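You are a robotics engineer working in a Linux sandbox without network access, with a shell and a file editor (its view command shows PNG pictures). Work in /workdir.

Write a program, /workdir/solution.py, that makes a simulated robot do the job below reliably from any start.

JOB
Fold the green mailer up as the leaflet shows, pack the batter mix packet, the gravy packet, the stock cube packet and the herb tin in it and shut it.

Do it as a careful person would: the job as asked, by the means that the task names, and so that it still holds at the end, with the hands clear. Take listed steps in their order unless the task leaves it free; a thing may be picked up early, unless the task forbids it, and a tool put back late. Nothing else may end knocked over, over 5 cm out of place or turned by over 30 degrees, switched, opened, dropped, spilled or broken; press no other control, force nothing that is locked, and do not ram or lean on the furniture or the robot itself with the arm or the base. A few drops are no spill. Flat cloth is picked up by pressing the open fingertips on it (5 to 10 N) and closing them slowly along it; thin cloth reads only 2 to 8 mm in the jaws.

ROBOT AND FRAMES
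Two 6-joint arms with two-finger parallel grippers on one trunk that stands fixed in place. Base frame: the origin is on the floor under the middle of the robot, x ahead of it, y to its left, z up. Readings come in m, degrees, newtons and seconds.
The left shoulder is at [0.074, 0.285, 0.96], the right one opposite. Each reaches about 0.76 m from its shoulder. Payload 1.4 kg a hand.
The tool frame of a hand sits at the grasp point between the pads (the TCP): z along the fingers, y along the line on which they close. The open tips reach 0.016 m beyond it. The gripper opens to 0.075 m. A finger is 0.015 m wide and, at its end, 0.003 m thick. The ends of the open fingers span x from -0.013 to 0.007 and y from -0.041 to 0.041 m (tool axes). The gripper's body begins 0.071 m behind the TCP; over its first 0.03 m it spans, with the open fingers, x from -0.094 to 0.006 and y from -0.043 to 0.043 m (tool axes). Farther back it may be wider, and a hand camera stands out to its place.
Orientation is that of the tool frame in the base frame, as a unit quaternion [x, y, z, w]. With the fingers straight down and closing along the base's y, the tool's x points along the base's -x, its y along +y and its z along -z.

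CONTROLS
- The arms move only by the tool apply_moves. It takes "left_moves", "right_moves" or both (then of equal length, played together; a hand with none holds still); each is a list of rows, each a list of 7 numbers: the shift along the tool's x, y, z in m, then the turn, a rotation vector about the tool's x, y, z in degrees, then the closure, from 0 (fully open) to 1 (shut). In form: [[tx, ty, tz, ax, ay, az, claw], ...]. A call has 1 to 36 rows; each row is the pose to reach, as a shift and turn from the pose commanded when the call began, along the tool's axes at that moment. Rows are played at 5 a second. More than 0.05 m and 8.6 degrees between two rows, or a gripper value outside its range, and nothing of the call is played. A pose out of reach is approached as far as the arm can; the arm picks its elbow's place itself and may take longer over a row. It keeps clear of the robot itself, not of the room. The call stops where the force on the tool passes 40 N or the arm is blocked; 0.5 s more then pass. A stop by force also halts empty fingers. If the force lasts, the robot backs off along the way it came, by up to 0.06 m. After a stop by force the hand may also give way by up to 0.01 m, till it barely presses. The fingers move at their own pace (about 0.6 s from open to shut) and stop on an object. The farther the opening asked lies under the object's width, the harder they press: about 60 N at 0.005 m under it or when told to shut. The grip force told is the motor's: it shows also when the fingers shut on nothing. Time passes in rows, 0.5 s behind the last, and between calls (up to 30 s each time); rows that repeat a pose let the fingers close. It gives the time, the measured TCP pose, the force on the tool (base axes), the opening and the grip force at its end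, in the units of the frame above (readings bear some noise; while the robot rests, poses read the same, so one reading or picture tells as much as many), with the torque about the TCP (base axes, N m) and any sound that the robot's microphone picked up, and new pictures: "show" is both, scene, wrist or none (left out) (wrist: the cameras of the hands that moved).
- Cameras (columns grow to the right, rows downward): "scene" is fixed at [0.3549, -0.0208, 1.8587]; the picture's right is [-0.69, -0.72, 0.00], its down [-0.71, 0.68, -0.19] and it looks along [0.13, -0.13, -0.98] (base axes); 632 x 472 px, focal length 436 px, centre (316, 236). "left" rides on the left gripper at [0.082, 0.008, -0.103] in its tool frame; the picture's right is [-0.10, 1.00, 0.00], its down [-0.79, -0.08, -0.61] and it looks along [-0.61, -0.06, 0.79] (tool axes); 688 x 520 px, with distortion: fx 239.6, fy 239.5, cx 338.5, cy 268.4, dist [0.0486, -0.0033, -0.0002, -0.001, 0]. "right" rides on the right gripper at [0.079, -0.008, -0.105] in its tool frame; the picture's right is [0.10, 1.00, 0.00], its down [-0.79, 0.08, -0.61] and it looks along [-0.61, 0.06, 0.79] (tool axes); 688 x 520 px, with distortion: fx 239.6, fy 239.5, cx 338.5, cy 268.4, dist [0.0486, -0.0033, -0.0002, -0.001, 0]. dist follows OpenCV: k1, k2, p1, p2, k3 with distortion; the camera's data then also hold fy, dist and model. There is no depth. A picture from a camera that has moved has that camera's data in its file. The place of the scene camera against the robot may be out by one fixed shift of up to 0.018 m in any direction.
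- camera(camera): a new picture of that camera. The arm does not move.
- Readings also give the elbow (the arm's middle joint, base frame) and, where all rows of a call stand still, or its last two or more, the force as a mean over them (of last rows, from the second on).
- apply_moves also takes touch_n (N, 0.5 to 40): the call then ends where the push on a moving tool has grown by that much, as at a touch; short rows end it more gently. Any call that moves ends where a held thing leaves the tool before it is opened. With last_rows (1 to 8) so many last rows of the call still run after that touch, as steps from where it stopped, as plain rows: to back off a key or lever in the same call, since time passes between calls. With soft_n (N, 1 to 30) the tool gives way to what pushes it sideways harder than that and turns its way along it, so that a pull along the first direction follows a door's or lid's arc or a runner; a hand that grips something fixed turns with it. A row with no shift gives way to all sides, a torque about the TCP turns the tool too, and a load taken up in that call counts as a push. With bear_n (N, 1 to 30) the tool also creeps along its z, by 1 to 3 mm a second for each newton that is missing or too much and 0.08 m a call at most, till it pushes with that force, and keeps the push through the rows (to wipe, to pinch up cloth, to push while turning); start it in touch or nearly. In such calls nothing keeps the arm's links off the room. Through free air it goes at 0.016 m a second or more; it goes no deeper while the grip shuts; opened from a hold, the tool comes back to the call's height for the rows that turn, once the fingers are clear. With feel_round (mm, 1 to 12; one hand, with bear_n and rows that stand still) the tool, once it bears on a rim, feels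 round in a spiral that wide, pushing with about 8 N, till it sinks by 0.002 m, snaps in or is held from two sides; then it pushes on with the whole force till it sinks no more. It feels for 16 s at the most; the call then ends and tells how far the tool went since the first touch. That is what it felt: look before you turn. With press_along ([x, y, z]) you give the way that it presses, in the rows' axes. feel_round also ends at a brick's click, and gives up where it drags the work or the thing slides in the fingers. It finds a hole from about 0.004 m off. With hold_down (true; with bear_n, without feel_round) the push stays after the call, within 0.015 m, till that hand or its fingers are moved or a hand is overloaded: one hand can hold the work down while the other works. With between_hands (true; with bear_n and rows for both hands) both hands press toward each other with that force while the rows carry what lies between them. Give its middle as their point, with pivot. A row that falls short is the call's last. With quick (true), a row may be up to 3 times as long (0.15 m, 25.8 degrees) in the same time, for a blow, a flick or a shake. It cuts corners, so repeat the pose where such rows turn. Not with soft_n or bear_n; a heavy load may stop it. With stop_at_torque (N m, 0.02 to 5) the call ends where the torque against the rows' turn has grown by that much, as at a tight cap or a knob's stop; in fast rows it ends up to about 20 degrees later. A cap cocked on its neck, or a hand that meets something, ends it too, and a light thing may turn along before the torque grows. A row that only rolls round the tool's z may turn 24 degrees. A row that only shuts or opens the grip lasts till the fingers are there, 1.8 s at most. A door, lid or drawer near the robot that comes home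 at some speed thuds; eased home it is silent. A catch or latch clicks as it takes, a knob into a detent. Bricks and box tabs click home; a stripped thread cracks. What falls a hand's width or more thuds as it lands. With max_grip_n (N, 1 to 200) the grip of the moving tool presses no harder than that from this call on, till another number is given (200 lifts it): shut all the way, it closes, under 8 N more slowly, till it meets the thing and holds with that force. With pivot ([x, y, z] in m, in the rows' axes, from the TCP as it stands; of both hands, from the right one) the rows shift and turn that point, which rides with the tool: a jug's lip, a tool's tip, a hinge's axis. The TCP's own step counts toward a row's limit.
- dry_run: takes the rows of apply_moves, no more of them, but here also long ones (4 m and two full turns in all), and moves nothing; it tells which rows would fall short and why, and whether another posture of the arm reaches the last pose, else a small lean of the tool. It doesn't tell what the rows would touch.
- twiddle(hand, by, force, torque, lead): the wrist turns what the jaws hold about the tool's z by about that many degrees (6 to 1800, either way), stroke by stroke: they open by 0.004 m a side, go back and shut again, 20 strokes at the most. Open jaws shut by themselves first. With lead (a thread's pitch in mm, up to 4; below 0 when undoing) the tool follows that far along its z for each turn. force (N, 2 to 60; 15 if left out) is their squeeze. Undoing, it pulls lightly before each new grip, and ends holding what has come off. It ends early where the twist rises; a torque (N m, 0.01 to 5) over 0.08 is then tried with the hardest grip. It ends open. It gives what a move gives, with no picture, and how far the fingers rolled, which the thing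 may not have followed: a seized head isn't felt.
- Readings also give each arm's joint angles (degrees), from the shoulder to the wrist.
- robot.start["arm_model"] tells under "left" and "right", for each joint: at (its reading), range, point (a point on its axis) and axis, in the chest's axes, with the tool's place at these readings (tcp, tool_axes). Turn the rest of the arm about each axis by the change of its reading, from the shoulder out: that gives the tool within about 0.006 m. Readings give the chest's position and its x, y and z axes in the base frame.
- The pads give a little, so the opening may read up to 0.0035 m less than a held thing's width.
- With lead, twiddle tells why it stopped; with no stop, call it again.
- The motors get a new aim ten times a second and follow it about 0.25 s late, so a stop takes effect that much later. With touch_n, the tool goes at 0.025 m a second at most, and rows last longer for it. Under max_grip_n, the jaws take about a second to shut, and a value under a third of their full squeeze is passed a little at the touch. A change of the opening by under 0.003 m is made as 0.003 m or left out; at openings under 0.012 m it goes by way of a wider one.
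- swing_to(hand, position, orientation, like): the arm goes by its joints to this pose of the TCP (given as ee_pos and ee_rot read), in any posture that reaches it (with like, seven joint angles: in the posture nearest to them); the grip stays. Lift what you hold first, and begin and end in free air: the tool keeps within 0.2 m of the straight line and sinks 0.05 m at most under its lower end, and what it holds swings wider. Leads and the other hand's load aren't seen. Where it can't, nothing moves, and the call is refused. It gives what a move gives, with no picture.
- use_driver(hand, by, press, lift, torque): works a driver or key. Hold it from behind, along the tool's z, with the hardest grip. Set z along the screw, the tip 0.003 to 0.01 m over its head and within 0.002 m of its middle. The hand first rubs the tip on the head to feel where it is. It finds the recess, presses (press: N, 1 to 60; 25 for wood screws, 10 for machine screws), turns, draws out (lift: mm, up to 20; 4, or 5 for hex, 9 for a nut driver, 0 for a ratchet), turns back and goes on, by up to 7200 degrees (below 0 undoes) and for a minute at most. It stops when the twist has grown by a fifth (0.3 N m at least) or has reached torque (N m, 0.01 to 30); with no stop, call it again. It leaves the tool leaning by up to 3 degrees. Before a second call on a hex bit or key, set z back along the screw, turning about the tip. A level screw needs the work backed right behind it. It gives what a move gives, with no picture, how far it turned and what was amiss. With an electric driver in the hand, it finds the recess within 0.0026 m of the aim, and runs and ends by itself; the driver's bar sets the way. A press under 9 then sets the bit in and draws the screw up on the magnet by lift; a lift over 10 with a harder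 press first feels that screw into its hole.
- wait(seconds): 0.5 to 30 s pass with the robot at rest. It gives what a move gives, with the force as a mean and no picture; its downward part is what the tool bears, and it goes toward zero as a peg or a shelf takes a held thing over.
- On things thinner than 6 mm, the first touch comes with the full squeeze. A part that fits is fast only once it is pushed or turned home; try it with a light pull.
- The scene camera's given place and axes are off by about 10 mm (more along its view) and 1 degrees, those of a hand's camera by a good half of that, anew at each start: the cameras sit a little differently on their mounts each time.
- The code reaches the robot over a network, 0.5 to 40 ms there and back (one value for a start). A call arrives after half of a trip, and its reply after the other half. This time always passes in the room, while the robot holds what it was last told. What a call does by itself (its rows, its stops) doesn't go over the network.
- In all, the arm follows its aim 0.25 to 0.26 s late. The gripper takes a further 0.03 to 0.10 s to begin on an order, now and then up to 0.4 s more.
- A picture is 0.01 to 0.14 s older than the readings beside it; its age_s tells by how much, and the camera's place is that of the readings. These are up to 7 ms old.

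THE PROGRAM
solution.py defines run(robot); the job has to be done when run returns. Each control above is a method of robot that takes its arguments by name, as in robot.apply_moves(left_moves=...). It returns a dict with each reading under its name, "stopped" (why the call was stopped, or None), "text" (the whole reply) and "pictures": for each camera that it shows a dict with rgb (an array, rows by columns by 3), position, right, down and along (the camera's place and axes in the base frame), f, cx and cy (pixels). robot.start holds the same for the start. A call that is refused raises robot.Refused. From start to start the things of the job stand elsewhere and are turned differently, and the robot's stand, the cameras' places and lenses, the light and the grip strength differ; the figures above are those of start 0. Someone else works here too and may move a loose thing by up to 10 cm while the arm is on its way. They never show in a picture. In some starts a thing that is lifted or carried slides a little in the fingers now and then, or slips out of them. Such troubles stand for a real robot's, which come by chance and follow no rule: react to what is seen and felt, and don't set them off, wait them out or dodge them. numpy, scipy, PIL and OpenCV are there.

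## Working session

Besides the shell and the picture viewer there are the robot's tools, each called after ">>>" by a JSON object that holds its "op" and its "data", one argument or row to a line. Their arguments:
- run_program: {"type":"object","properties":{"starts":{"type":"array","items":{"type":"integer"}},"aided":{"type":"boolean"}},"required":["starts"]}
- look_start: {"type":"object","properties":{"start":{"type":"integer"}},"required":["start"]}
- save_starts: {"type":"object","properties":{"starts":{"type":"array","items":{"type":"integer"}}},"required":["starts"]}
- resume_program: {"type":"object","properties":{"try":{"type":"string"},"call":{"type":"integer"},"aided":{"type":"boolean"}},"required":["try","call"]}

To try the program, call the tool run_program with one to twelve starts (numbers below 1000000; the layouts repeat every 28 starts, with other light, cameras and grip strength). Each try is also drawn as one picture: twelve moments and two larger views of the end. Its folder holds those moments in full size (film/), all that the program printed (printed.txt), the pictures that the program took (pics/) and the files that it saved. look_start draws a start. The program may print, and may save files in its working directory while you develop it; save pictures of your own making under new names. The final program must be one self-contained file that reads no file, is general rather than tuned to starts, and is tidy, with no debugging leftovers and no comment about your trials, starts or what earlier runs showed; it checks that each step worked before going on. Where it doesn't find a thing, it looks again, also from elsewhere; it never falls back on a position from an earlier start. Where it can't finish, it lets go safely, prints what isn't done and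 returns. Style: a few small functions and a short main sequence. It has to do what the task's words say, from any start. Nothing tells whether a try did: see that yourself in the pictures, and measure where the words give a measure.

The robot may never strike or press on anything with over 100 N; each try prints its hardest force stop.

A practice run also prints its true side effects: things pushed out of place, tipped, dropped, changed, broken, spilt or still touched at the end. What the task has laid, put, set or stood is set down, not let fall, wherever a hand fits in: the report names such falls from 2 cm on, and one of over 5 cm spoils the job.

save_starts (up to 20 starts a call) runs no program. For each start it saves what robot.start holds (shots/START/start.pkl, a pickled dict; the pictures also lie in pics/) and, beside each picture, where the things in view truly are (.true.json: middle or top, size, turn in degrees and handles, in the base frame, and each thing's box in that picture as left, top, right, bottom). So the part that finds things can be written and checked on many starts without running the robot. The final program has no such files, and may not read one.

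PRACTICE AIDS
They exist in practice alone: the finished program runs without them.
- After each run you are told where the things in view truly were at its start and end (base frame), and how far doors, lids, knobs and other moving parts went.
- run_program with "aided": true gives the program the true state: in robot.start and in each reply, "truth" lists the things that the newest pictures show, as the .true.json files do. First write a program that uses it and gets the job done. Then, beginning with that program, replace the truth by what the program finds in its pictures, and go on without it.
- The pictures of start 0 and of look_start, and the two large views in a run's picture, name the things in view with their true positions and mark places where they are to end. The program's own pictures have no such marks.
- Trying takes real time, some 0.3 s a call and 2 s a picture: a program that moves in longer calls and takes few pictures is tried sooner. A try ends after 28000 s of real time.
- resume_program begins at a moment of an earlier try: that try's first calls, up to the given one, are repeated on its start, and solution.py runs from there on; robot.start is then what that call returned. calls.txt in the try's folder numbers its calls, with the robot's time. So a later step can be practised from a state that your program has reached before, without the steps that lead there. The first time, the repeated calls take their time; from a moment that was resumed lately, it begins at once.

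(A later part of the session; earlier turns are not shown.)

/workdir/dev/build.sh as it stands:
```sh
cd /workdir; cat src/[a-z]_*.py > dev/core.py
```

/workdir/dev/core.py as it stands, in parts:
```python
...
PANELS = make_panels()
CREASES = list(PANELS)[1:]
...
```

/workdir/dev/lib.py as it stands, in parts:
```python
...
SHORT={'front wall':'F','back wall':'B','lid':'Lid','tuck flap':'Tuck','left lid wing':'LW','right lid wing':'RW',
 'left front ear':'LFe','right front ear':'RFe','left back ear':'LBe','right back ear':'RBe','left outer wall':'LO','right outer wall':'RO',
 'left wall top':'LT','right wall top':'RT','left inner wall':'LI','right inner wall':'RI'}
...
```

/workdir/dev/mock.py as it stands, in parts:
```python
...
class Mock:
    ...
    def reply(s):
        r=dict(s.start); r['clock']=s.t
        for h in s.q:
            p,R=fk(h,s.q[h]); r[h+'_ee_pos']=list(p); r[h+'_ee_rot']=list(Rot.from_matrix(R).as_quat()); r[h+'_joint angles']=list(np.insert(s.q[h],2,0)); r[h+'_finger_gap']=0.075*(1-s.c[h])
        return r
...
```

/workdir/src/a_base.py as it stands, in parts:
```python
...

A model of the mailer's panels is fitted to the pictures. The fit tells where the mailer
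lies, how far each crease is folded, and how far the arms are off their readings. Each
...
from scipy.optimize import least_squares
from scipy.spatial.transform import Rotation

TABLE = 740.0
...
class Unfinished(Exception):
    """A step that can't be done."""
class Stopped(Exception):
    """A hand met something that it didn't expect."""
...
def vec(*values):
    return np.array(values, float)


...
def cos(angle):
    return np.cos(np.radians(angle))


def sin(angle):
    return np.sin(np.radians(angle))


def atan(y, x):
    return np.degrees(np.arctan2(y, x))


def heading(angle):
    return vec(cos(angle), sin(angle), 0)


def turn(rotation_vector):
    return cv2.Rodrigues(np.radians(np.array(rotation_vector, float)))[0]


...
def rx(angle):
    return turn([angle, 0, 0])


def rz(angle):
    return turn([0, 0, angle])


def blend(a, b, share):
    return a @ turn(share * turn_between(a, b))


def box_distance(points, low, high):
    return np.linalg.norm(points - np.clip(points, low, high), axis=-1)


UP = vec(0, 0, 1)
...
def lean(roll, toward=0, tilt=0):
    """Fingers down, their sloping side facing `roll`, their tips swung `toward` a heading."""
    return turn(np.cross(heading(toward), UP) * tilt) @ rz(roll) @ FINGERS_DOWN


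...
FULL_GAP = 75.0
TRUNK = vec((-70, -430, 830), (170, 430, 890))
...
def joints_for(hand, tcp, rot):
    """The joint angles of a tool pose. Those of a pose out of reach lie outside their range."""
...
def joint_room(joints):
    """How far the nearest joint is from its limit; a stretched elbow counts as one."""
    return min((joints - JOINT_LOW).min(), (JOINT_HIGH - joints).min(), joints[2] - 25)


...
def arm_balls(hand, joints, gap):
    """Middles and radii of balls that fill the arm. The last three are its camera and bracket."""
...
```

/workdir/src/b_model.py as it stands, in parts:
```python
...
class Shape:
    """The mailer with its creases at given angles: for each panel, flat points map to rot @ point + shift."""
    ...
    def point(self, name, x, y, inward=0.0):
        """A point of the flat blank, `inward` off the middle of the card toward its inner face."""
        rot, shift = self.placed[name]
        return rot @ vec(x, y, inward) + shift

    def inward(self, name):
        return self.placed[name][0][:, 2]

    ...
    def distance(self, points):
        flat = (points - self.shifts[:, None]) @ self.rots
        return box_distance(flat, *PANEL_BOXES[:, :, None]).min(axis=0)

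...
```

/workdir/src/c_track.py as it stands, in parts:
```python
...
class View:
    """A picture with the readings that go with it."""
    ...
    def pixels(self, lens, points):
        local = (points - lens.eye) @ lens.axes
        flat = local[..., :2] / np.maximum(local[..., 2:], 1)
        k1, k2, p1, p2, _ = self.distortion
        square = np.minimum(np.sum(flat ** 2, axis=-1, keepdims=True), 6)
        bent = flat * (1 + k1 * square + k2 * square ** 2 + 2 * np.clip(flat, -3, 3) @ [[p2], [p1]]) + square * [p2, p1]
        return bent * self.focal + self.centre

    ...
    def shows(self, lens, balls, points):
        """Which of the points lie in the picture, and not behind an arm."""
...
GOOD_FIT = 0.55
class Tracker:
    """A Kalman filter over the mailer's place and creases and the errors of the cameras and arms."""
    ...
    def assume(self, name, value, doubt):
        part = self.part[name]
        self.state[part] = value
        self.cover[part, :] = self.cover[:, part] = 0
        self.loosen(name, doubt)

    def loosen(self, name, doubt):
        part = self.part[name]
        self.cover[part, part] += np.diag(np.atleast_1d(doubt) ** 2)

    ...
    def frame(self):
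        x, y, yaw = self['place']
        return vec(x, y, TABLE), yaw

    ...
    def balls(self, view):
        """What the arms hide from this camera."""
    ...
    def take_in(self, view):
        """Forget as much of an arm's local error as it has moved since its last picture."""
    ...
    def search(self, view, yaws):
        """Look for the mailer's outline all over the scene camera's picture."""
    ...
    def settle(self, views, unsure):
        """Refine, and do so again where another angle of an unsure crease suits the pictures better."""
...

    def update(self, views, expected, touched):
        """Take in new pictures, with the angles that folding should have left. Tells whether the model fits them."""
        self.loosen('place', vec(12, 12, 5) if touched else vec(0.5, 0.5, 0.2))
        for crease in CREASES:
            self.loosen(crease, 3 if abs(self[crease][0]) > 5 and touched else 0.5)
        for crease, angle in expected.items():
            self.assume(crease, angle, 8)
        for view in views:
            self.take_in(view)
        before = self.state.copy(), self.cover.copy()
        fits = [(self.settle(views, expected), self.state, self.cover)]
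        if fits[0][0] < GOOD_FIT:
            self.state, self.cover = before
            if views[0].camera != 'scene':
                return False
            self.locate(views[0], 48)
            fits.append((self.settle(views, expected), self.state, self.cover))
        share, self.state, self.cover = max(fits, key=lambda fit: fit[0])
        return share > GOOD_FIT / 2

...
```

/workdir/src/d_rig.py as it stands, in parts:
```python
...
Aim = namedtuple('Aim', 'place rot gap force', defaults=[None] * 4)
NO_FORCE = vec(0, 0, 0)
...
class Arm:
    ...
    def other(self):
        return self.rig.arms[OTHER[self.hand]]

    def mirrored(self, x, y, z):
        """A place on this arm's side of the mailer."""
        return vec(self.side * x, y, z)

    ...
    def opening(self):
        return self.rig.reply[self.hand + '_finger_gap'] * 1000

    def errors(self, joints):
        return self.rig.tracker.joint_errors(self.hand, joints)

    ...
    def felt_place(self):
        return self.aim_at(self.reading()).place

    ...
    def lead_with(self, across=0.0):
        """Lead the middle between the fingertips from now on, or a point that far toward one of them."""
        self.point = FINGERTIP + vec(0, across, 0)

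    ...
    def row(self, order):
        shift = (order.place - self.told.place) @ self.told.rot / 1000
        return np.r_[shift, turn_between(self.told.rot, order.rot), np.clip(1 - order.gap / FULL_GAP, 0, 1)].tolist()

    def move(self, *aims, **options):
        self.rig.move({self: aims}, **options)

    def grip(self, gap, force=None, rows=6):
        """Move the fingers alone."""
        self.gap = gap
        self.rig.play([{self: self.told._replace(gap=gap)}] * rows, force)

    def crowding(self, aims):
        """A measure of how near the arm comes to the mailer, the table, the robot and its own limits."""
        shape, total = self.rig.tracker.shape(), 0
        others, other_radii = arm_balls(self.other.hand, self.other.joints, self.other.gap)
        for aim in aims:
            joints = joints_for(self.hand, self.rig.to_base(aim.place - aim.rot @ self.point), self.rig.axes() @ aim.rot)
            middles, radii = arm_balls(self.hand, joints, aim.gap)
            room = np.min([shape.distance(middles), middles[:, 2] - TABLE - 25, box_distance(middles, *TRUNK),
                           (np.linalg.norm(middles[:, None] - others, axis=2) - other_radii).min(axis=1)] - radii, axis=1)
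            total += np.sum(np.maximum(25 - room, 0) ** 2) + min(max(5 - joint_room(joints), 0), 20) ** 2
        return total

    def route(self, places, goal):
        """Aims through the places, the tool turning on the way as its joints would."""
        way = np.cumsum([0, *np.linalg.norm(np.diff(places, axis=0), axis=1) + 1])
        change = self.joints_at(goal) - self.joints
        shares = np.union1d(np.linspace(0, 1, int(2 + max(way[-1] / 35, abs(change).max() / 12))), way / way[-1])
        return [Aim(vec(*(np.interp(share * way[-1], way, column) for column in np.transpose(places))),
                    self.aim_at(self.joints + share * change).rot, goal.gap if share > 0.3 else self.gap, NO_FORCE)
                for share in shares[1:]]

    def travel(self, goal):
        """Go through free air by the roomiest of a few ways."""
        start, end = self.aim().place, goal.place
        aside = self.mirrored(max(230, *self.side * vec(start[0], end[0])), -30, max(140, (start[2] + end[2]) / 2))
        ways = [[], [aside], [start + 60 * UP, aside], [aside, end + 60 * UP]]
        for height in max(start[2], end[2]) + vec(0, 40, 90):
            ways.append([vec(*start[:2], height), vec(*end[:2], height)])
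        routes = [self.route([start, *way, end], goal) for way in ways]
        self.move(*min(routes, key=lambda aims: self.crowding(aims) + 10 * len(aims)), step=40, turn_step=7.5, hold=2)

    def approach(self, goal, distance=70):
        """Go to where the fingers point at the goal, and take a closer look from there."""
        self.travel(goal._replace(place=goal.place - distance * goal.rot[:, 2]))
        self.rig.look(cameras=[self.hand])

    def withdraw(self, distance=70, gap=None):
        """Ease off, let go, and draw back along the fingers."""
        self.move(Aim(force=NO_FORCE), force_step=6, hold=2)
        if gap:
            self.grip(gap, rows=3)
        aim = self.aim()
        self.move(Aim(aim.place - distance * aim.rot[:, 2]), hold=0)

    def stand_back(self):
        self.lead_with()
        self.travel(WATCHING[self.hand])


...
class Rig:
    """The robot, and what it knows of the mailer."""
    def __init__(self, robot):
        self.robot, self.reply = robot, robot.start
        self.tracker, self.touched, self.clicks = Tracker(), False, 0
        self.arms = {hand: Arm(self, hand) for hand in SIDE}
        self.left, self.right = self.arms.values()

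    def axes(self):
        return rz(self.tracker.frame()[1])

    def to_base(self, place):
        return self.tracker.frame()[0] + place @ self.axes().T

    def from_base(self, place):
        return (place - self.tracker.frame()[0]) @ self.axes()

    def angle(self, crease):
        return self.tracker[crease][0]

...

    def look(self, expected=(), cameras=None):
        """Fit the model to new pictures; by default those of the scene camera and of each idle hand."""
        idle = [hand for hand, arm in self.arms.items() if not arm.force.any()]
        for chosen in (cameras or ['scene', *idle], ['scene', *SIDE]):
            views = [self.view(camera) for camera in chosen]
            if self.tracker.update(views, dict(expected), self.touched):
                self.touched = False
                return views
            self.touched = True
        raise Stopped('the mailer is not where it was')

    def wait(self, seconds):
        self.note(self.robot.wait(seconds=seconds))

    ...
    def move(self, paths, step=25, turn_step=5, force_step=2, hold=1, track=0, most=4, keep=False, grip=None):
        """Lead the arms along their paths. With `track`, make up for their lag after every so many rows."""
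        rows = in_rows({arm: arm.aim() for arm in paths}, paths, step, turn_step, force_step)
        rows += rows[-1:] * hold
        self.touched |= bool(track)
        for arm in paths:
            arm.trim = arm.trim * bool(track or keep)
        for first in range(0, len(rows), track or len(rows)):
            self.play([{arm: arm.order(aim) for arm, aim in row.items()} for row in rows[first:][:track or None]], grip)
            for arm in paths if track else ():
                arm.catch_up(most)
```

```bash
cd /workdir; python3 - <<'E'
p='src/c_track.py'; s=open(p).read()
a=s.index('    def update(self, views')
s=s[:a]+'''    def update(self, views, unsure, touched):
        """Take in new pictures. Tells whether the model fits them."""
        self.loosen('place', vec(12, 12, 5) if touched else vec(0.5, 0.5, 0.2))
        for crease in CREASES:
            self.loosen(crease, 8 if crease in unsure else 3 if touched and abs(self[crease][0]) > 5 else 0.5)
        for view in views:
            self.take_in(view)
        before = self.state.copy(), self.cover.copy()
        fits = [(self.settle(views, unsure), self.state, self.cover)]
        if fits[0][0] < GOOD_FIT:
            self.state, self.cover = before
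            if views[0].camera != 'scene':
                return False
            self.locate(views[0], 48)
            fits.append((self.settle(views, unsure), self.state, self.cover))
        share, self.state, self.cover = max(fits, key=lambda fit: fit[0])
        return share > GOOD_FIT / 2

    def locate(self, view, turned_by):
        for spread, step in ((turned_by, 8), (8, 2)):
            self.search(view, self['place'][2] + np.arange(-spread, spread + 1, step))
'''
open(p,'w').write(s)
p='src/d_rig.py'; s=open(p).read()
a=s.index('    def look(self, expected'); b=s.index('    def wait(self')
s=s[:a]+'''    def expect(self, crease, angle):
        """Take a crease to be at this angle, till the next full look has tried the others too."""
        self.tracker.assume(crease, angle, 8)
        self.unsure.append(crease)

    def glance(self, hand):
        if not self.tracker.update([self.view(hand)], [], self.touched):
            self.touched = True
            self.look()
        self.touched = False

    def look(self):
        """Fit the model to new pictures from the scene camera and from each hand that isn't pressing."""
        views = [self.view('scene')] + [self.view(hand) for hand, arm in self.arms.items() if not arm.force.any()]
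        if not self.tracker.update(views, self.unsure, self.touched):
            raise Stopped("the pictures don't show the mailer as expected")
        self.touched, self.unsure = False, []
        return views

'''+s[b:]
s=s.replace("self.rig.look(cameras=[self.hand])","self.rig.glance(self.hand)")
s=s.replace("self.tracker, self.touched, self.clicks = Tracker(), False, 0","self.tracker, self.touched, self.unsure, self.clicks = Tracker(), False, [], 0")
s=s.replace("        self.touched |= bool(track)\n","        self.touched = True\n")
s=s.replace("""        self.move(*min(routes, key=lambda aims: self.crowding(aims) + 10 * len(aims)), step=40, turn_step=7.5, hold=2)
""","""        touched = self.rig.touched
        self.move(*min(routes, key=lambda aims: self.crowding(aims) + 10 * len(aims)), step=40, turn_step=7.5, hold=2)
        self.rig.touched = touched
""")
s=s.replace('''    def angle(self, crease):''','''    def local(self, aim):
        """An aim in the base frame, with its height taken from the table, as one in the mailer's frame."""
        return aim._replace(place=self.from_base(aim.place + TABLE * UP), rot=self.axes().T @ aim.rot)

    def angle(self, crease):''')
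open(p,'w').write(s)
E
cat > src/e_fold.py <<'E'


# ---------------------------------------------------------------- finding and placing the mailer

SQUARE_ON = -90.0
BEST_SPOT = vec(385, 180, TABLE)
SURVEY = (
    {'left': ((340, 370, 130), (-90, -90, 15)), 'right': ((350, -60, 130), (90, 90, 15))},
    {'left': ((330, 300, 150), (0, 0, 20)), 'right': ((330, -10, 140), (20, 60, 30))},
    {'left': ((390, 280, 120), (80, -90, 40)), 'right': ((390, 20, 120), (-40, 80, 42))},
)


def until(rig, done, action, *arguments):
    """Do something, with more effort each time, till new pictures show that it is done."""
    for effort in range(4):
        if done():
            return
        try:
            action(rig, *arguments, effort)
        except Stopped as stop:
            print(f'Stopped in {action.__name__}: {stop}')
            let_go(rig)
        for arm in rig.arms.values():
            arm.stand_back()
        rig.look()
    if not done():
        raise Unfinished(action.__name__.replace('_', ' ') + " didn't work")


def let_go(rig):
    for arm in rig.arms.values():
        if arm.aim().place[2] < 200 and arm.force.any() or arm.crowding([arm.aim()]) > 200:
            arm.withdraw(gap=min(arm.opening() + 25, FULL_GAP) if arm.opening() > 1 else None)


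def survey(rig):
    """Find the mailer, and look at it from several sides to learn the arms' errors."""
    rig.tracker.assume('place', [*BEST_SPOT[:2], SQUARE_ON], vec(20, 20, 5))
    rig.tracker.locate(View('scene', rig.reply['pictures']['scene'], rig.reply), 180)
    views = []
    for poses in SURVEY:
        for hand, (place, leaning) in poses.items():
            rig.arms[hand].travel(rig.local(Aim(vec(*place), lean(*leaning), 0)))
        views += rig.look()
    rig.spot = free_spot(rig.tracker, views)


def free_spot(tracker, views):
    """A place for the flat mailer in good reach of both arms and clear of what isn't bare table."""
    grid = np.array([(x, y, TABLE) for x in range(310, 740, 8) for y in range(-110, 420, 8)])
    votes = np.zeros(len(grid))
    for view in views:
        lens = tracker.lens(view)[0]
        seen = view.shows(lens, tracker.balls(view), grid) & (tracker.shape().distance(grid) > 10)
        columns, rows = np.int32(view.pixels(lens, grid[seen])).T
        warmth = np.log(view.rgb[rows, columns] + 10.0) @ vec(1, 0, -1)
        if seen.any():
            votes[seen] += np.where(warmth < np.percentile(warmth, 65) - 0.22, 1, -1)
    taken = grid[votes > 0]
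    spots = [BEST_SPOT + vec(x, y, 0) for x in range(-30, 1, 6) for y in range(0, 81, 8)]
    return min(spots, key=lambda spot: np.sum(Shape({}, spot, SQUARE_ON).distance(taken) < 28)
               + np.linalg.norm(spot - BEST_SPOT) / 6)


def on_spot(rig):
    origin, yaw = rig.tracker.frame()
    return np.linalg.norm(origin - rig.spot) < 16 and cos(yaw - SQUARE_ON) > cos(5)


def toward_spot(rig, share):
    """The shift and turn that take the mailer a share of the way to its spot."""
    yaw = rig.tracker.frame()[1]
    return share * rig.from_base(rig.spot), rz(share * atan(sin(SQUARE_ON - yaw), cos(SQUARE_ON - yaw)))


def reaching(arm, place):
    """Shut fingers at a place: upright near the shoulder, and leaning out farther from it."""
    away = arm.rig.axes().T @ (arm.rig.to_base(place) - vec(60, -300 * arm.side, 0))
    bearing = atan(away[1], away[0])
    return Aim(place, lean(bearing, bearing, np.interp(np.hypot(*away[:2]), [420, 620], [0, 42])), 0)


def slide_blank(rig, effort):
    """Catch the flat blank between two fingertips in opposite notches, and slide it to its spot."""
    def at(diagonal, clear, height, shares=(0,)):
        notch = vec(166 + clear, diagonal * (64 + clear), 0)
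        return {arm: [reaching(arm, shift + arm.side * rot @ notch + height * UP)
                      for shift, rot in (toward_spot(rig, share) for share in shares)] for arm in rig.arms.values()}

    whole_way = np.linspace(0, 1, 7)
    diagonal = min((-1, 1), key=lambda d: sum(arm.crowding(aims, False) for arm, aims in at(d, 15, 40, whole_way).items()))
    for arm, (aim,) in at(diagonal, 24, 80).items():
        arm.travel(aim)
    rig.look()
    rig.move(at(diagonal, 24, 15))
    rig.move({arm: [aim, Aim(force=-2 * UP)] for arm, (aim,) in at(diagonal, 24, 0).items()}, step=6, track=2, most=1)
    rig.move(at(diagonal, -effort, 0), step=5, track=2, most=2)
    rig.move(at(diagonal, -effort, 0, whole_way), step=8, track=3, most=2)
    rig.move({arm: [aim._replace(force=NO_FORCE)] for arm, (aim,) in at(diagonal, 12, 3, [1]).items()}, step=8)
    rig.move(at(diagonal, 15, 60, [1]), hold=0)
    rig.tracker.assume('place', [*rig.spot[:2], SQUARE_ON], vec(10, 10, 3))


def carry_to_spot(rig, effort):
    arm = rig.left
    grip_front(arm, 40, 3)
    held = arm.aim()
    path = [Aim(shift + rot @ held.place + 2 * UP, rot @ held.rot, force=NO_FORCE)
            for shift, rot in (toward_spot(rig, share) for share in (0, 0.5, 1))]
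    arm.move(*path, step=10, turn_step=3, track=2, most=7 + effort, hold=3)
    rig.tracker.assume('place', [*rig.spot[:2], SQUARE_ON], vec(10, 10, 3))
    arm.withdraw(gap=30)


# ---------------------------------------------------------------- holding the mailer

def press_on(arm, aim, force):
    """Set the fingertips down on the card and keep pressing."""
    arm.lead_with()
    arm.approach(aim)
    arm.move(Aim(aim.place + 10 * UP), step=15, track=3)
    arm.move(aim, Aim(force=-3 * UP), step=4, track=2, most=1.5)
    arm.move(Aim(force=-force * UP), force_step=4, hold=2, keep=True)


def grip_front(arm, x, force):
    """Take the front wall by its top, hold it upright and press it down."""
    def at(angle):
        outward = 90 + 90 * arm.side
        return Aim(arm.rig.shape({'front': angle}).point('front', arm.side * x, -106.5),
                   rx(90 - angle) @ lean(outward, outward, 32))

    arm.lead_with()
    arm.approach(at(arm.rig.angle('front'))._replace(gap=38), 85)
    arm.move(at(arm.rig.angle('front')), step=15, track=3)
    arm.grip(0, 50)
    arm.move(at(89)._replace(force=-force * UP), force_step=3)


def hold_back_upright(rig):
    """Pull the back wall up by its left ear, and press that ear down on the floor."""
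    def at(angle):
        return Aim(rig.shape({'back': angle}).point('left back ear', -147, 93.5), lean(90, 90, 38))

    arm = rig.left
    arm.approach(at(rig.angle('back'))._replace(gap=34), 75)
    arm.move(at(rig.angle('back')), step=15, track=3)
    arm.grip(0, 8)
    arm.move(*(at(angle)._replace(force=vec(0, -2, -4)) for angle in np.linspace(rig.angle('back'), 88, 3)[1:]),
             step=5, track=2, hold=2)
    arm.move(Aim(force=-14 * UP), force_step=3, hold=3, grip=50)
    rig.expect('back', 89)


# ---------------------------------------------------------------- the front and back walls

def pinch_up(rig, crease, edge, rot, effort):
    """Stand one finger behind a flat panel's crease, and prise its free edge up with the other."""
    arm, panel = rig.left, PANELS[crease]
    out = heading(panel.outward)
    gap = min((edge - vec(*panel.hinge, 0)) @ out + 8, FULL_GAP)
    outer_finger = np.sign(rot[:, 1] @ out) * gap / 2

    def tipped(angle):
        return turn(np.cross(out, UP) * angle) @ rot

    arm.lead_with(outer_finger)
    arm.approach(Aim(edge + 10 * out, tipped(-9), gap))
    arm.move(Aim(edge + 10 * out + 18 * UP))
    arm.move(Aim(edge + 10 * out), Aim(force=-3 * UP), step=6, track=2, most=1)
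    arm.move(Aim(edge - 5 * out), step=4, track=2, most=2)
    arm.move(Aim(rot=tipped(-2)), turn_step=4, keep=True)
    press, squeeze = 16 + 3 * effort, 11 + 2 * effort
    arm.lead_with(-0.53 * outer_finger)
    arm.move(Aim(force=-press * UP), force_step=4)
    arm.grip(0, squeeze)
    arm.lead_with(-outer_finger * arm.opening() / gap)
    arm.move(Aim(force=-0.35 * squeeze * out - press * UP), Aim(rot=tipped(34 if crease == 'front' else 48)), turn_step=2.5)
    rig.expect(crease, 20)
    arm.grip(FULL_GAP, rows=3)
    start = arm.aim().place
    arm.move(Aim(force=NO_FORCE), Aim(start + 30 * UP + 10 * out, tipped(22)), Aim(start + 70 * UP, rot), force_step=5, hold=0)


def raise_front(rig, effort):
    """Get a finger under the lifted edge and push the wall far past upright, as it springs back."""
    def at(angle, clear=0.0):
        rot = lean(0, 45, np.interp(angle, [45, 135], [6, 25]))
        if angle > 85:
            return Aim(vec(-30, -66.5 - 54 * cos(angle - 2), 1.5 + 54 * sin(angle - 2)), rot, FULL_GAP, NO_FORCE)
        edge = vec(-30, -67.5 - clear - 65 * cos(angle), 1.5 + 65 * sin(max(angle, 12)))
        return Aim(edge + 12 * rot[:, 2], rot, FULL_GAP, NO_FORCE)

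    def pushing(angle):
        way = angle + np.interp(angle, [15, 70], [45, 0])
        return at(angle)._replace(force=np.interp(angle, [30, 60, 100, 150], [7, 4, 3, 6]) * vec(0, sin(way), cos(way)))

    arm = rig.left
    press_on(rig.right, Aim(vec(40, 30, 3), lean(100, 170, 40), 0), 18)
    arm.lead_with(-FULL_GAP / 2)
    arm.approach(at(rig.angle('front'), 10), 60)
    start = min(rig.angle('front'), 85)
    arm.move(at(start, 10), step=12, track=3)
    arm.move(at(start)._replace(force=vec(0, 5, 0)), step=5)
    rig.expect('front', 89)
    arm.move(*map(pushing, np.linspace(start + 5, 151 + 2 * effort, 16)), step=10, track=2, most=5, hold=3)
    rig.wait(3)
    arm.move(*map(at, (130, 100, 85, 70)), Aim(at(70, 5).place + 50 * UP), step=15, force_step=4, hold=0)
    rig.right.withdraw()


def fold_front(rig, effort):
    until(rig, lambda: rig.angle('front') > 9, pinch_up, 'front', vec(-40, -131, 0), lean(0, 0, 12))
    raise_front(rig, effort)


def hold_floor(rig):
    press_on(rig.right, Aim(vec(85, -25, 3), lean(200, 178, 28), 0), 17)


def lift_lid(rig, effort):
    """Slip a finger under the lid's lifted wing and swing the lid up once, so that it stays off the table."""
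    def at(angle):
        bearing = np.interp(angle, [10, 50], [40, 15])
        return Aim(vec(-105, 66.5 + 145 * cos(angle), 3 + 145 * sin(angle)), lean(90 + bearing, bearing, 64))

    until(rig, lambda: rig.angle('left wing') > 14, pinch_up, 'left wing', vec(-152.3, 208, 0), lean(90, 90, 20))
    arm, rot = rig.left, at(0).rot
    hold_floor(rig)
    arm.lead_with(-np.sign(rot[2, 1]) * FULL_GAP / 2)
    arm.approach(Aim(vec(-165, 170, 60), rot, FULL_GAP), 0)
    arm.move(Aim(vec(-165, 170, 22)))
    arm.move(Aim(vec(-160, 175, 4)), step=5, track=2, most=2)
    arm.move(Aim(vec(-108, 212, 4)), step=8, track=3, most=2)
    rig.expect('back', 25)
    arm.move(*map(at, range(6, 67 + 6 * effort, 6)), step=16, track=3)
    rig.wait(3)
    arm.move(at(50), at(35), at(20), Aim(at(20).place + vec(-80, -20, 0)), hold=0)
    rig.right.withdraw()


def raise_back(rig, effort):
    """Reach under the lid and push it over toward the front wall."""
    def at(angle, x=-78):
        bearing = np.interp(angle, [20, 60, 120], [25, 10, 0])
        return Aim(vec(x, 66.5 + 120 * cos(angle), 3 + 120 * sin(angle)),
                   lean(90 + bearing, bearing, np.interp(angle, [90, 150], [58, 45])), 0)

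    def push(start, top, end):
        arm.move(*map(at, np.arange(top, start, -8)[::-1]), step=18, track=3)
        rig.wait(3)
        arm.move(*map(at, np.arange(end, top, 10)[::-1]))

    until(rig, lambda: rig.angle('back') > 16, lift_lid)
    arm, start = rig.left, max(rig.angle('back') - 18, 6)
    hold_floor(rig)
    arm.approach(at(start, -180)._replace(place=at(start, -180).place + 35 * UP), 0)
    arm.move(at(start, -175), at(start), step=18, track=3)
    rig.expect('back', 60)
    push(start, 103, 45)
    rig.right.withdraw()
    press_on(rig.right, Aim(vec(160, -25, 3), lean(100, 180, 34), 0), 19)
    push(45, 139, 65)
    arm.move(Aim(at(65).place + vec(-110, 0, 20), lean(115, 25, 50)), hold=0)
    rig.expect('back', 68)
    rig.right.withdraw()


def fold_long_walls(rig):
    until(rig, lambda: on_spot(rig), slide_blank)
    until(rig, lambda: rig.angle('front') > 84, fold_front)
    until(rig, lambda: rig.angle('back') > 50, raise_back)


# ---------------------------------------------------------------- ears and wings

FLAPS = {   # where a finger pushes each flap, and how the tool leans at first and at last
    'left front ear': ((-149, -90.5), lean(170, 0, 10), lean(170, 0, 10)),
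    'right front ear': ((149, -90.5), lean(180, 180, 30), lean(180, 180, 30)),
    'left back ear': ((-149, 88), lean(110, 15, 42), lean(160, 90, 40)),
    'right back ear': ((149, 88), lean(90, 180, 42), lean(48, 115, 39)),
    'left wing': ((-141.5, 201), lean(110, 15, 38), lean(140, 80, 42)),
    'right wing': ((141.5, 201), lean(90, 180, 42), lean(55, 115, 42)),
}


def fold_flap(arm, name, effort):
    """Push a flap round its crease, far enough to spring back to a right angle."""
    rig, (spot, first_lean, last_lean) = arm.rig, FLAPS[name]

    def at(angle, clear=5):
        giving = {'lid': np.interp(angle, [0, 25, 90, 155], [0, 6, 0, -18])} if 'wing' in name else {}
        shape = rig.shape({name: angle, **giving})
        place, crease = shape.point(name, *spot, -clear), shape.hinges[CREASES.index(name)][1]
        return Aim(place + crease * max(24 - place[2], 0) / crease[2],
                   blend(first_lean, last_lean, np.clip((angle - 25) / 115, 0, 1)), 0)

    start, top = rig.angle(name) - 18, (158 if 'wing' in name else 151) + 3 * effort
    arm.approach(at(start, 20))
    arm.move(at(start, 20), step=20, hold=0)
    rig.expect(name, 90)
    arm.move(*map(at, np.linspace(start + 10, top, 12)), step=13, turn_step=8, track=2, hold=2)
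    rig.wait(3)
    arm.move(*map(at, range(135, 69, -16)), step=20, turn_step=8, hold=0)
    arm.withdraw()


def fold_flaps(rig, arm, names, effort):
    grip_front(arm.other, 80 if arm.side > 0 else 74, 9)
    for name in names:
        if rig.angle(name) < 80:
            fold_flap(arm, name, effort)
    arm.other.withdraw(gap=30)


def fold_on_both_sides(rig, *flaps):
    for arm in (rig.right, rig.left):
        names = [f'{arm.hand} {flap}' for flap in flaps]
        until(rig, lambda: on_spot(rig), carry_to_spot)
        until(rig, lambda: min(map(rig.angle, names)) >= 80, fold_flaps, arm, names)


# ---------------------------------------------------------------- the side walls

def lift_side_edge(rig, arm, effort):
    """Press on the flat side's edge and draw it up by friction, till its end stays off the table."""
    def lifting(inward, up, push, lift):
        return Aim(edge + arm.mirrored(-inward, 0, up), lean(90, 90 + 90 * arm.side, 10 + inward / 4),
                   force=arm.mirrored(-push, 0, lift))

    def countering(push):
        return Aim(force=holding + arm.mirrored(0.6 * push, 0, 0))

    holding, press = arm.other.aim().force, 7.5 + effort
    beside = Aim(arm.mirrored(258, -10, 0), lean(90, 90 + 90 * arm.side, 10), 0)
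    arm.approach(beside, 80)
    arm.move(Aim(beside.place + 14 * UP))
    arm.move(beside, Aim(force=-2 * UP), step=5, track=2, most=1)
    edge = arm.mirrored(246, -10, arm.felt_place()[2])
    rig.move({arm: [lifting(0, 0, 2, -2), lifting(0, 0, press, -1.5)], arm.other: [Aim(), countering(press)]}, step=4)
    edge[0] = arm.felt_place()[0]
    path = [(1, 8, press, 0.7), (2, 16, press, 1.5), (4, 26, press, 2), (8, 37, press, 1), (14, 47, press, 0),
            (22, 55, 7, -1), (31, 61, 6, -1.5), (42, 65, 5, -2)]
    rig.expect(arm.hand + ' top', 30)
    rig.expect(arm.hand + ' outer', 2)
    rig.move({arm: [lifting(*row) for row in path], arm.other: [countering(row[2]) for row in path]},
             step=5, force_step=3, hold=5)
    rig.move({arm: [Aim(arm.aim().place + arm.mirrored(15, 0, -20), force=NO_FORCE), Aim(arm.mirrored(270, -10, 35))],
              arm.other: [countering(0)]}, step=10, force_step=5)


def roll_side(rig, arm):
    """Raise the outer wall from below, and bend the inner wall over the ears between the open jaws."""
    outer, top, inner = (f'{arm.hand} {part}' for part in ('outer', 'top', 'inner'))

    def leaning(tilt, forward=28):
        return rx(forward) @ lean(90, 90 + 90 * arm.side, tilt)

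    def raising(angle, reach, tilt, force):
        shape = Shape({outer: angle})
        return Aim(shape.point(outer, arm.side * (108 + reach), -12, -4),
                   leaning(tilt, np.interp(angle, [30, 90], [0, 28])), 0, force * shape.inward(outer))

    def bending(top_angle, inner_angle, reach, tilt, gap, force):
        shape, rot = Shape({outer: 90, top: top_angle, inner: inner_angle}), leaning(tilt)
        place = shape.point(inner, arm.side * (180 + reach), -12, -2) - arm.side * gap / 2 * rot[:, 1]
        return Aim(place, rot, gap, force * shape.inward(inner))

    arm.move(Aim(arm.mirrored(258, -12, 9), leaning(42, 0), 0), step=12, track=3, grip=15)
    for crease in (outer, top, inner):
        rig.expect(crease, 90)
    path = [raising(*row) for row in ((3.5, 125, 42, 0), (5, 92, 42, 0), (12, 84, 42, 2), (22, 68, 40, 4), (32, 56, 38, 5),
                                      (45, 54, 35, 4), (60, 54, 32, 4), (75, 54, 28, 4), (90, 54, 25, 4), (90, 72, 25, 3))]
    arm.move(*path, step=10, turn_step=8, track=2, hold=0)
    path = [bending(*row) for row in ((35, 8, 25, 24, 30, 4), (45, 10, 40, 24, 55, 4), (58, 10, 40, 23, 60, 4),
                                      (72, 10, 40, 20, 64, 4), (86, 10, 40, 18, 66, 4), (100, 10, 40, 15, 66, 4),
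                                      (100, 25, 42, 12, 63, 3), (96, 42, 44, 8, 58, 3), (90, 60, 44, 5, 46, 3),
                                      (86, 78, 42, 1, 32, 3))]
    arm.move(*path, step=10, turn_step=8, track=2, hold=0)
    for squeeze in (25, 35, 45, 55):
        arm.move(Aim(arm.mirrored(104, -12, 32), leaning(0), 0, NO_FORCE), step=4, hold=6, grip=squeeze)
        if arm.opening() < 12:
            break


def seat_side(rig, arm):
    """Stroke the doubled wall down between the jaws, and press on its top, till both tabs have clicked."""
    arm.grip(18, rows=3)
    arm.move(Aim(arm.mirrored(105, -10, 38)), step=10, track=2)
    arm.grip(0, 8)
    arm.move(Aim(arm.mirrored(105, -10, 22)), step=2, hold=2)
    arm.withdraw(80, gap=38)
    if rig.clicks < 2:
        press_on(arm, Aim(arm.mirrored(102, -5, 70), lean(180, 90 + 90 * arm.side, 20), 38), 16)
        arm.withdraw()


def flatten_left_wing(rig, effort):
    """Bend the wing that lifted the lid back out of the side wall's way."""
    arm, rot = rig.left, lean(160, 75, 40)
    grip_front(rig.right, 45, 13)
    arm.approach(Aim(vec(-150, 0, 165), rot, 0), 0)
    rig.expect('left wing', 0)
    arm.move(Aim(vec(-138, 30, 148)), Aim(vec(-138, 100 + 5 * effort, 148)), step=12, track=3)
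    rig.wait(2)
    arm.move(Aim(vec(-140, 40, 150)), Aim(vec(-170, 0, 165)), hold=0)
    rig.right.withdraw(gap=30)


def fold_side(rig, arm, effort):
    if arm is rig.right:
        grip_front(rig.right, 74, 6)
        hold_back_upright(rig)
        rig.right.withdraw(gap=30)
    else:
        until(rig, lambda: rig.angle('left wing') < 7, flatten_left_wing)
        grip_front(rig.right, 45, 13)
    rig.clicks = 0
    for harder in range(4):
        if rig.shape().point(arm.hand + ' inner', arm.side * 243, 0)[2] > 18:
            roll_side(rig, arm)
            seat_side(rig, arm)
            break
        lift_side_edge(rig, arm, effort + harder)
        rig.look()
    arm.other.withdraw(gap=30)


def side_is_home(rig, hand):
    return rig.angle(hand + ' outer') > 82 and rig.clicks >= 2


def fold_side_walls(rig):
    for arm in (rig.right, rig.left):
        until(rig, lambda: on_spot(rig), carry_to_spot)
        until(rig, lambda: side_is_home(rig, arm.hand), fold_side, arm)


# ---------------------------------------------------------------- the tuck flap and the lid

OVER_LID = lean(180, 0, 15)


def hold_right_wall(rig):
    press_on(rig.right, Aim(vec(105, 25, 68), lean(90, 175, 35), 0), 18)


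def crease_tuck(rig, effort):
    """Take the tuck flap by its faces and twist it forward."""
    def at(angle, gap=0, press=4):
        lid = np.interp(angle, [40, 80], [0, -6])
        shape = Shape({'back': 90, 'lid': lid, 'tuck': angle - lid})
        return Aim(shape.point('tuck', 10, 274.7), rx(angle) @ OVER_LID, gap, -press * UP)

    arm = rig.left
    hold_right_wall(rig)
    astride = at(8, 52, 0)
    arm.approach(astride._replace(place=astride.place + vec(-140, 0, 45)), 0)
    arm.move(Aim(astride.place + vec(-70, 0, 15)), astride, step=16, track=3)
    arm.grip(0, 40)
    rig.expect('tuck', 46)
    arm.move(*map(at, np.linspace(18, 80 + 3 * effort, 6)), step=12, turn_step=6, track=3, hold=3)
    rig.wait(2)
    arm.move(at(55, 0, 0), turn_step=8, force_step=4)
    arm.withdraw(65, gap=30)
    rig.right.withdraw()


def swing_lid_shut(rig, effort):
    """Fold the tuck flap under with one finger, carry the lid down with both in the jaws, and press it home."""
    def folding(angle, force=0.0, clear=3):
        shape = Shape({'back': 90, 'lid': np.interp(angle, [50, 85, 140], [upright, 3, 0]), 'tuck': angle})
        place = shape.point('tuck', 25, np.interp(angle, [50, 90], [292, 298.7]), -clear) + rx(5) @ vec(0, 32, 0)
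        return Aim(place, rx(5) @ OVER_LID, 64, force * (shape.inward('tuck') - UP / 3))

    def carrying(angle, tilt, gap, force, inward=0):
        shape = Shape({'back': 90.5, 'lid': angle})
        return Aim(shape.point('lid', 25, 224.7, -2) - rx(tilt) @ vec(0, gap / 2, 0), rx(tilt) @ OVER_LID, gap,
                   force * shape.inward('lid') - inward * rx(angle) @ UP)

    until(rig, lambda: rig.angle('tuck') > 35, crease_tuck)
    arm, start, upright = rig.left, rig.angle('tuck'), rig.angle('back') + rig.angle('lid') - 90
    hold_right_wall(rig)
    arm.approach(folding(start, 0, 22), 25)
    arm.move(folding(start, 0, 22), folding(start), step=10, track=3)
    rig.expect('lid', 90)
    rig.expect('tuck', 90)
    arm.move(*(folding(angle, np.interp(angle, [55, 90], [0, 5])) for angle in np.linspace(start + 20, 140, 6)),
             step=8, track=2)
    arm.move(carrying(2, 4, 38, 2, 5), step=4, track=3, hold=0, grip=40)
    arm.move(*(carrying(angle, max(4, angle - 28), 38, 4, 3) for angle in np.linspace(10, 62, 7)), step=12, track=2)
    arm.move(carrying(74, 40, 38, 4, 2), step=6, track=2)
    arm.move(carrying(75, 20, 50, 4), carrying(75, 0, 72, 4), step=4, track=2)
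    arm.move(carrying(81, 0, 75, 4), carrying(87, 0, 75, 5), carrying(90, 0, 75, 12), step=5, track=2, force_step=3, hold=2)
    arm.withdraw()
    rig.right.withdraw()


def shut_lid(rig):
    until(rig, lambda: rig.angle('back') + rig.angle('lid') > 170, swing_lid_shut)
E
cat > src/g_main.py <<'E'


# ---------------------------------------------------------------- the job

STEPS = (
    ('find the mailer', survey),
    ('fold the front and back walls', fold_long_walls),
    ('fold the ears in', lambda rig: fold_on_both_sides(rig, 'front ear', 'back ear')),
    ('fold the side walls', fold_side_walls),
    ("fold the lid's wings", lambda rig: fold_on_both_sides(rig, 'wing')),
    ('fold the tuck flap and shut the lid', shut_lid),
)


def run(robot):
    rig = Rig(robot)
    for number, (_, step) in enumerate(STEPS):
        try:
            step(rig)
        except (Unfinished, Stopped, robot.Refused) as trouble:
            print(f'Gave up ({trouble}). Not done:', '; '.join(name for name, _ in STEPS[number:]))
            let_go(rig)
            return
    print('The mailer is folded, packed and shut.')
E
python3 - <<'E'
p='/workdir/src/d_rig.py'; s=open(p).read()
a=s.index('    def crowding'); b=s.index('    def route')
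s=s[:a]+'''    def crowding(self, aims, with_others=True):
        """A measure of how near the arm comes to its limits, the table and the trunk, the mailer and the other arm."""
        shape, total = self.rig.tracker.shape(), 0
        others, other_radii = arm_balls(self.other.hand, self.other.joints, self.other.gap)
        for aim in aims:
            joints = joints_for(self.hand, self.rig.to_base(aim.place - aim.rot @ self.point), self.rig.axes() @ aim.rot)
            middles, radii = arm_balls(self.hand, joints, aim.gap)
            distances = [middles[:, 2] - TABLE - 25, box_distance(middles, *TRUNK)]
            if with_others:
                distances += [shape.distance(middles), np.min(cdist(middles, others) - other_radii, axis=1)]
            room = np.min(distances - radii, axis=1)
            total += np.sum(np.maximum(25 - room, 0) ** 2) + np.clip(5 - joint_room(joints), 0, 20) ** 2
        return total

'''+s[b:]
open(p,'w').write(s)
p='/workdir/src/a_base.py'; s=open(p).read()
s=s.replace("from scipy.spatial.transform","from scipy.spatial.distance import cdist\nfrom scipy.spatial.transform")
open(p,'w').write(s)
E
bash dev/build.sh; cd dev; python3 -c "import core"
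```

```text
(no output)
```

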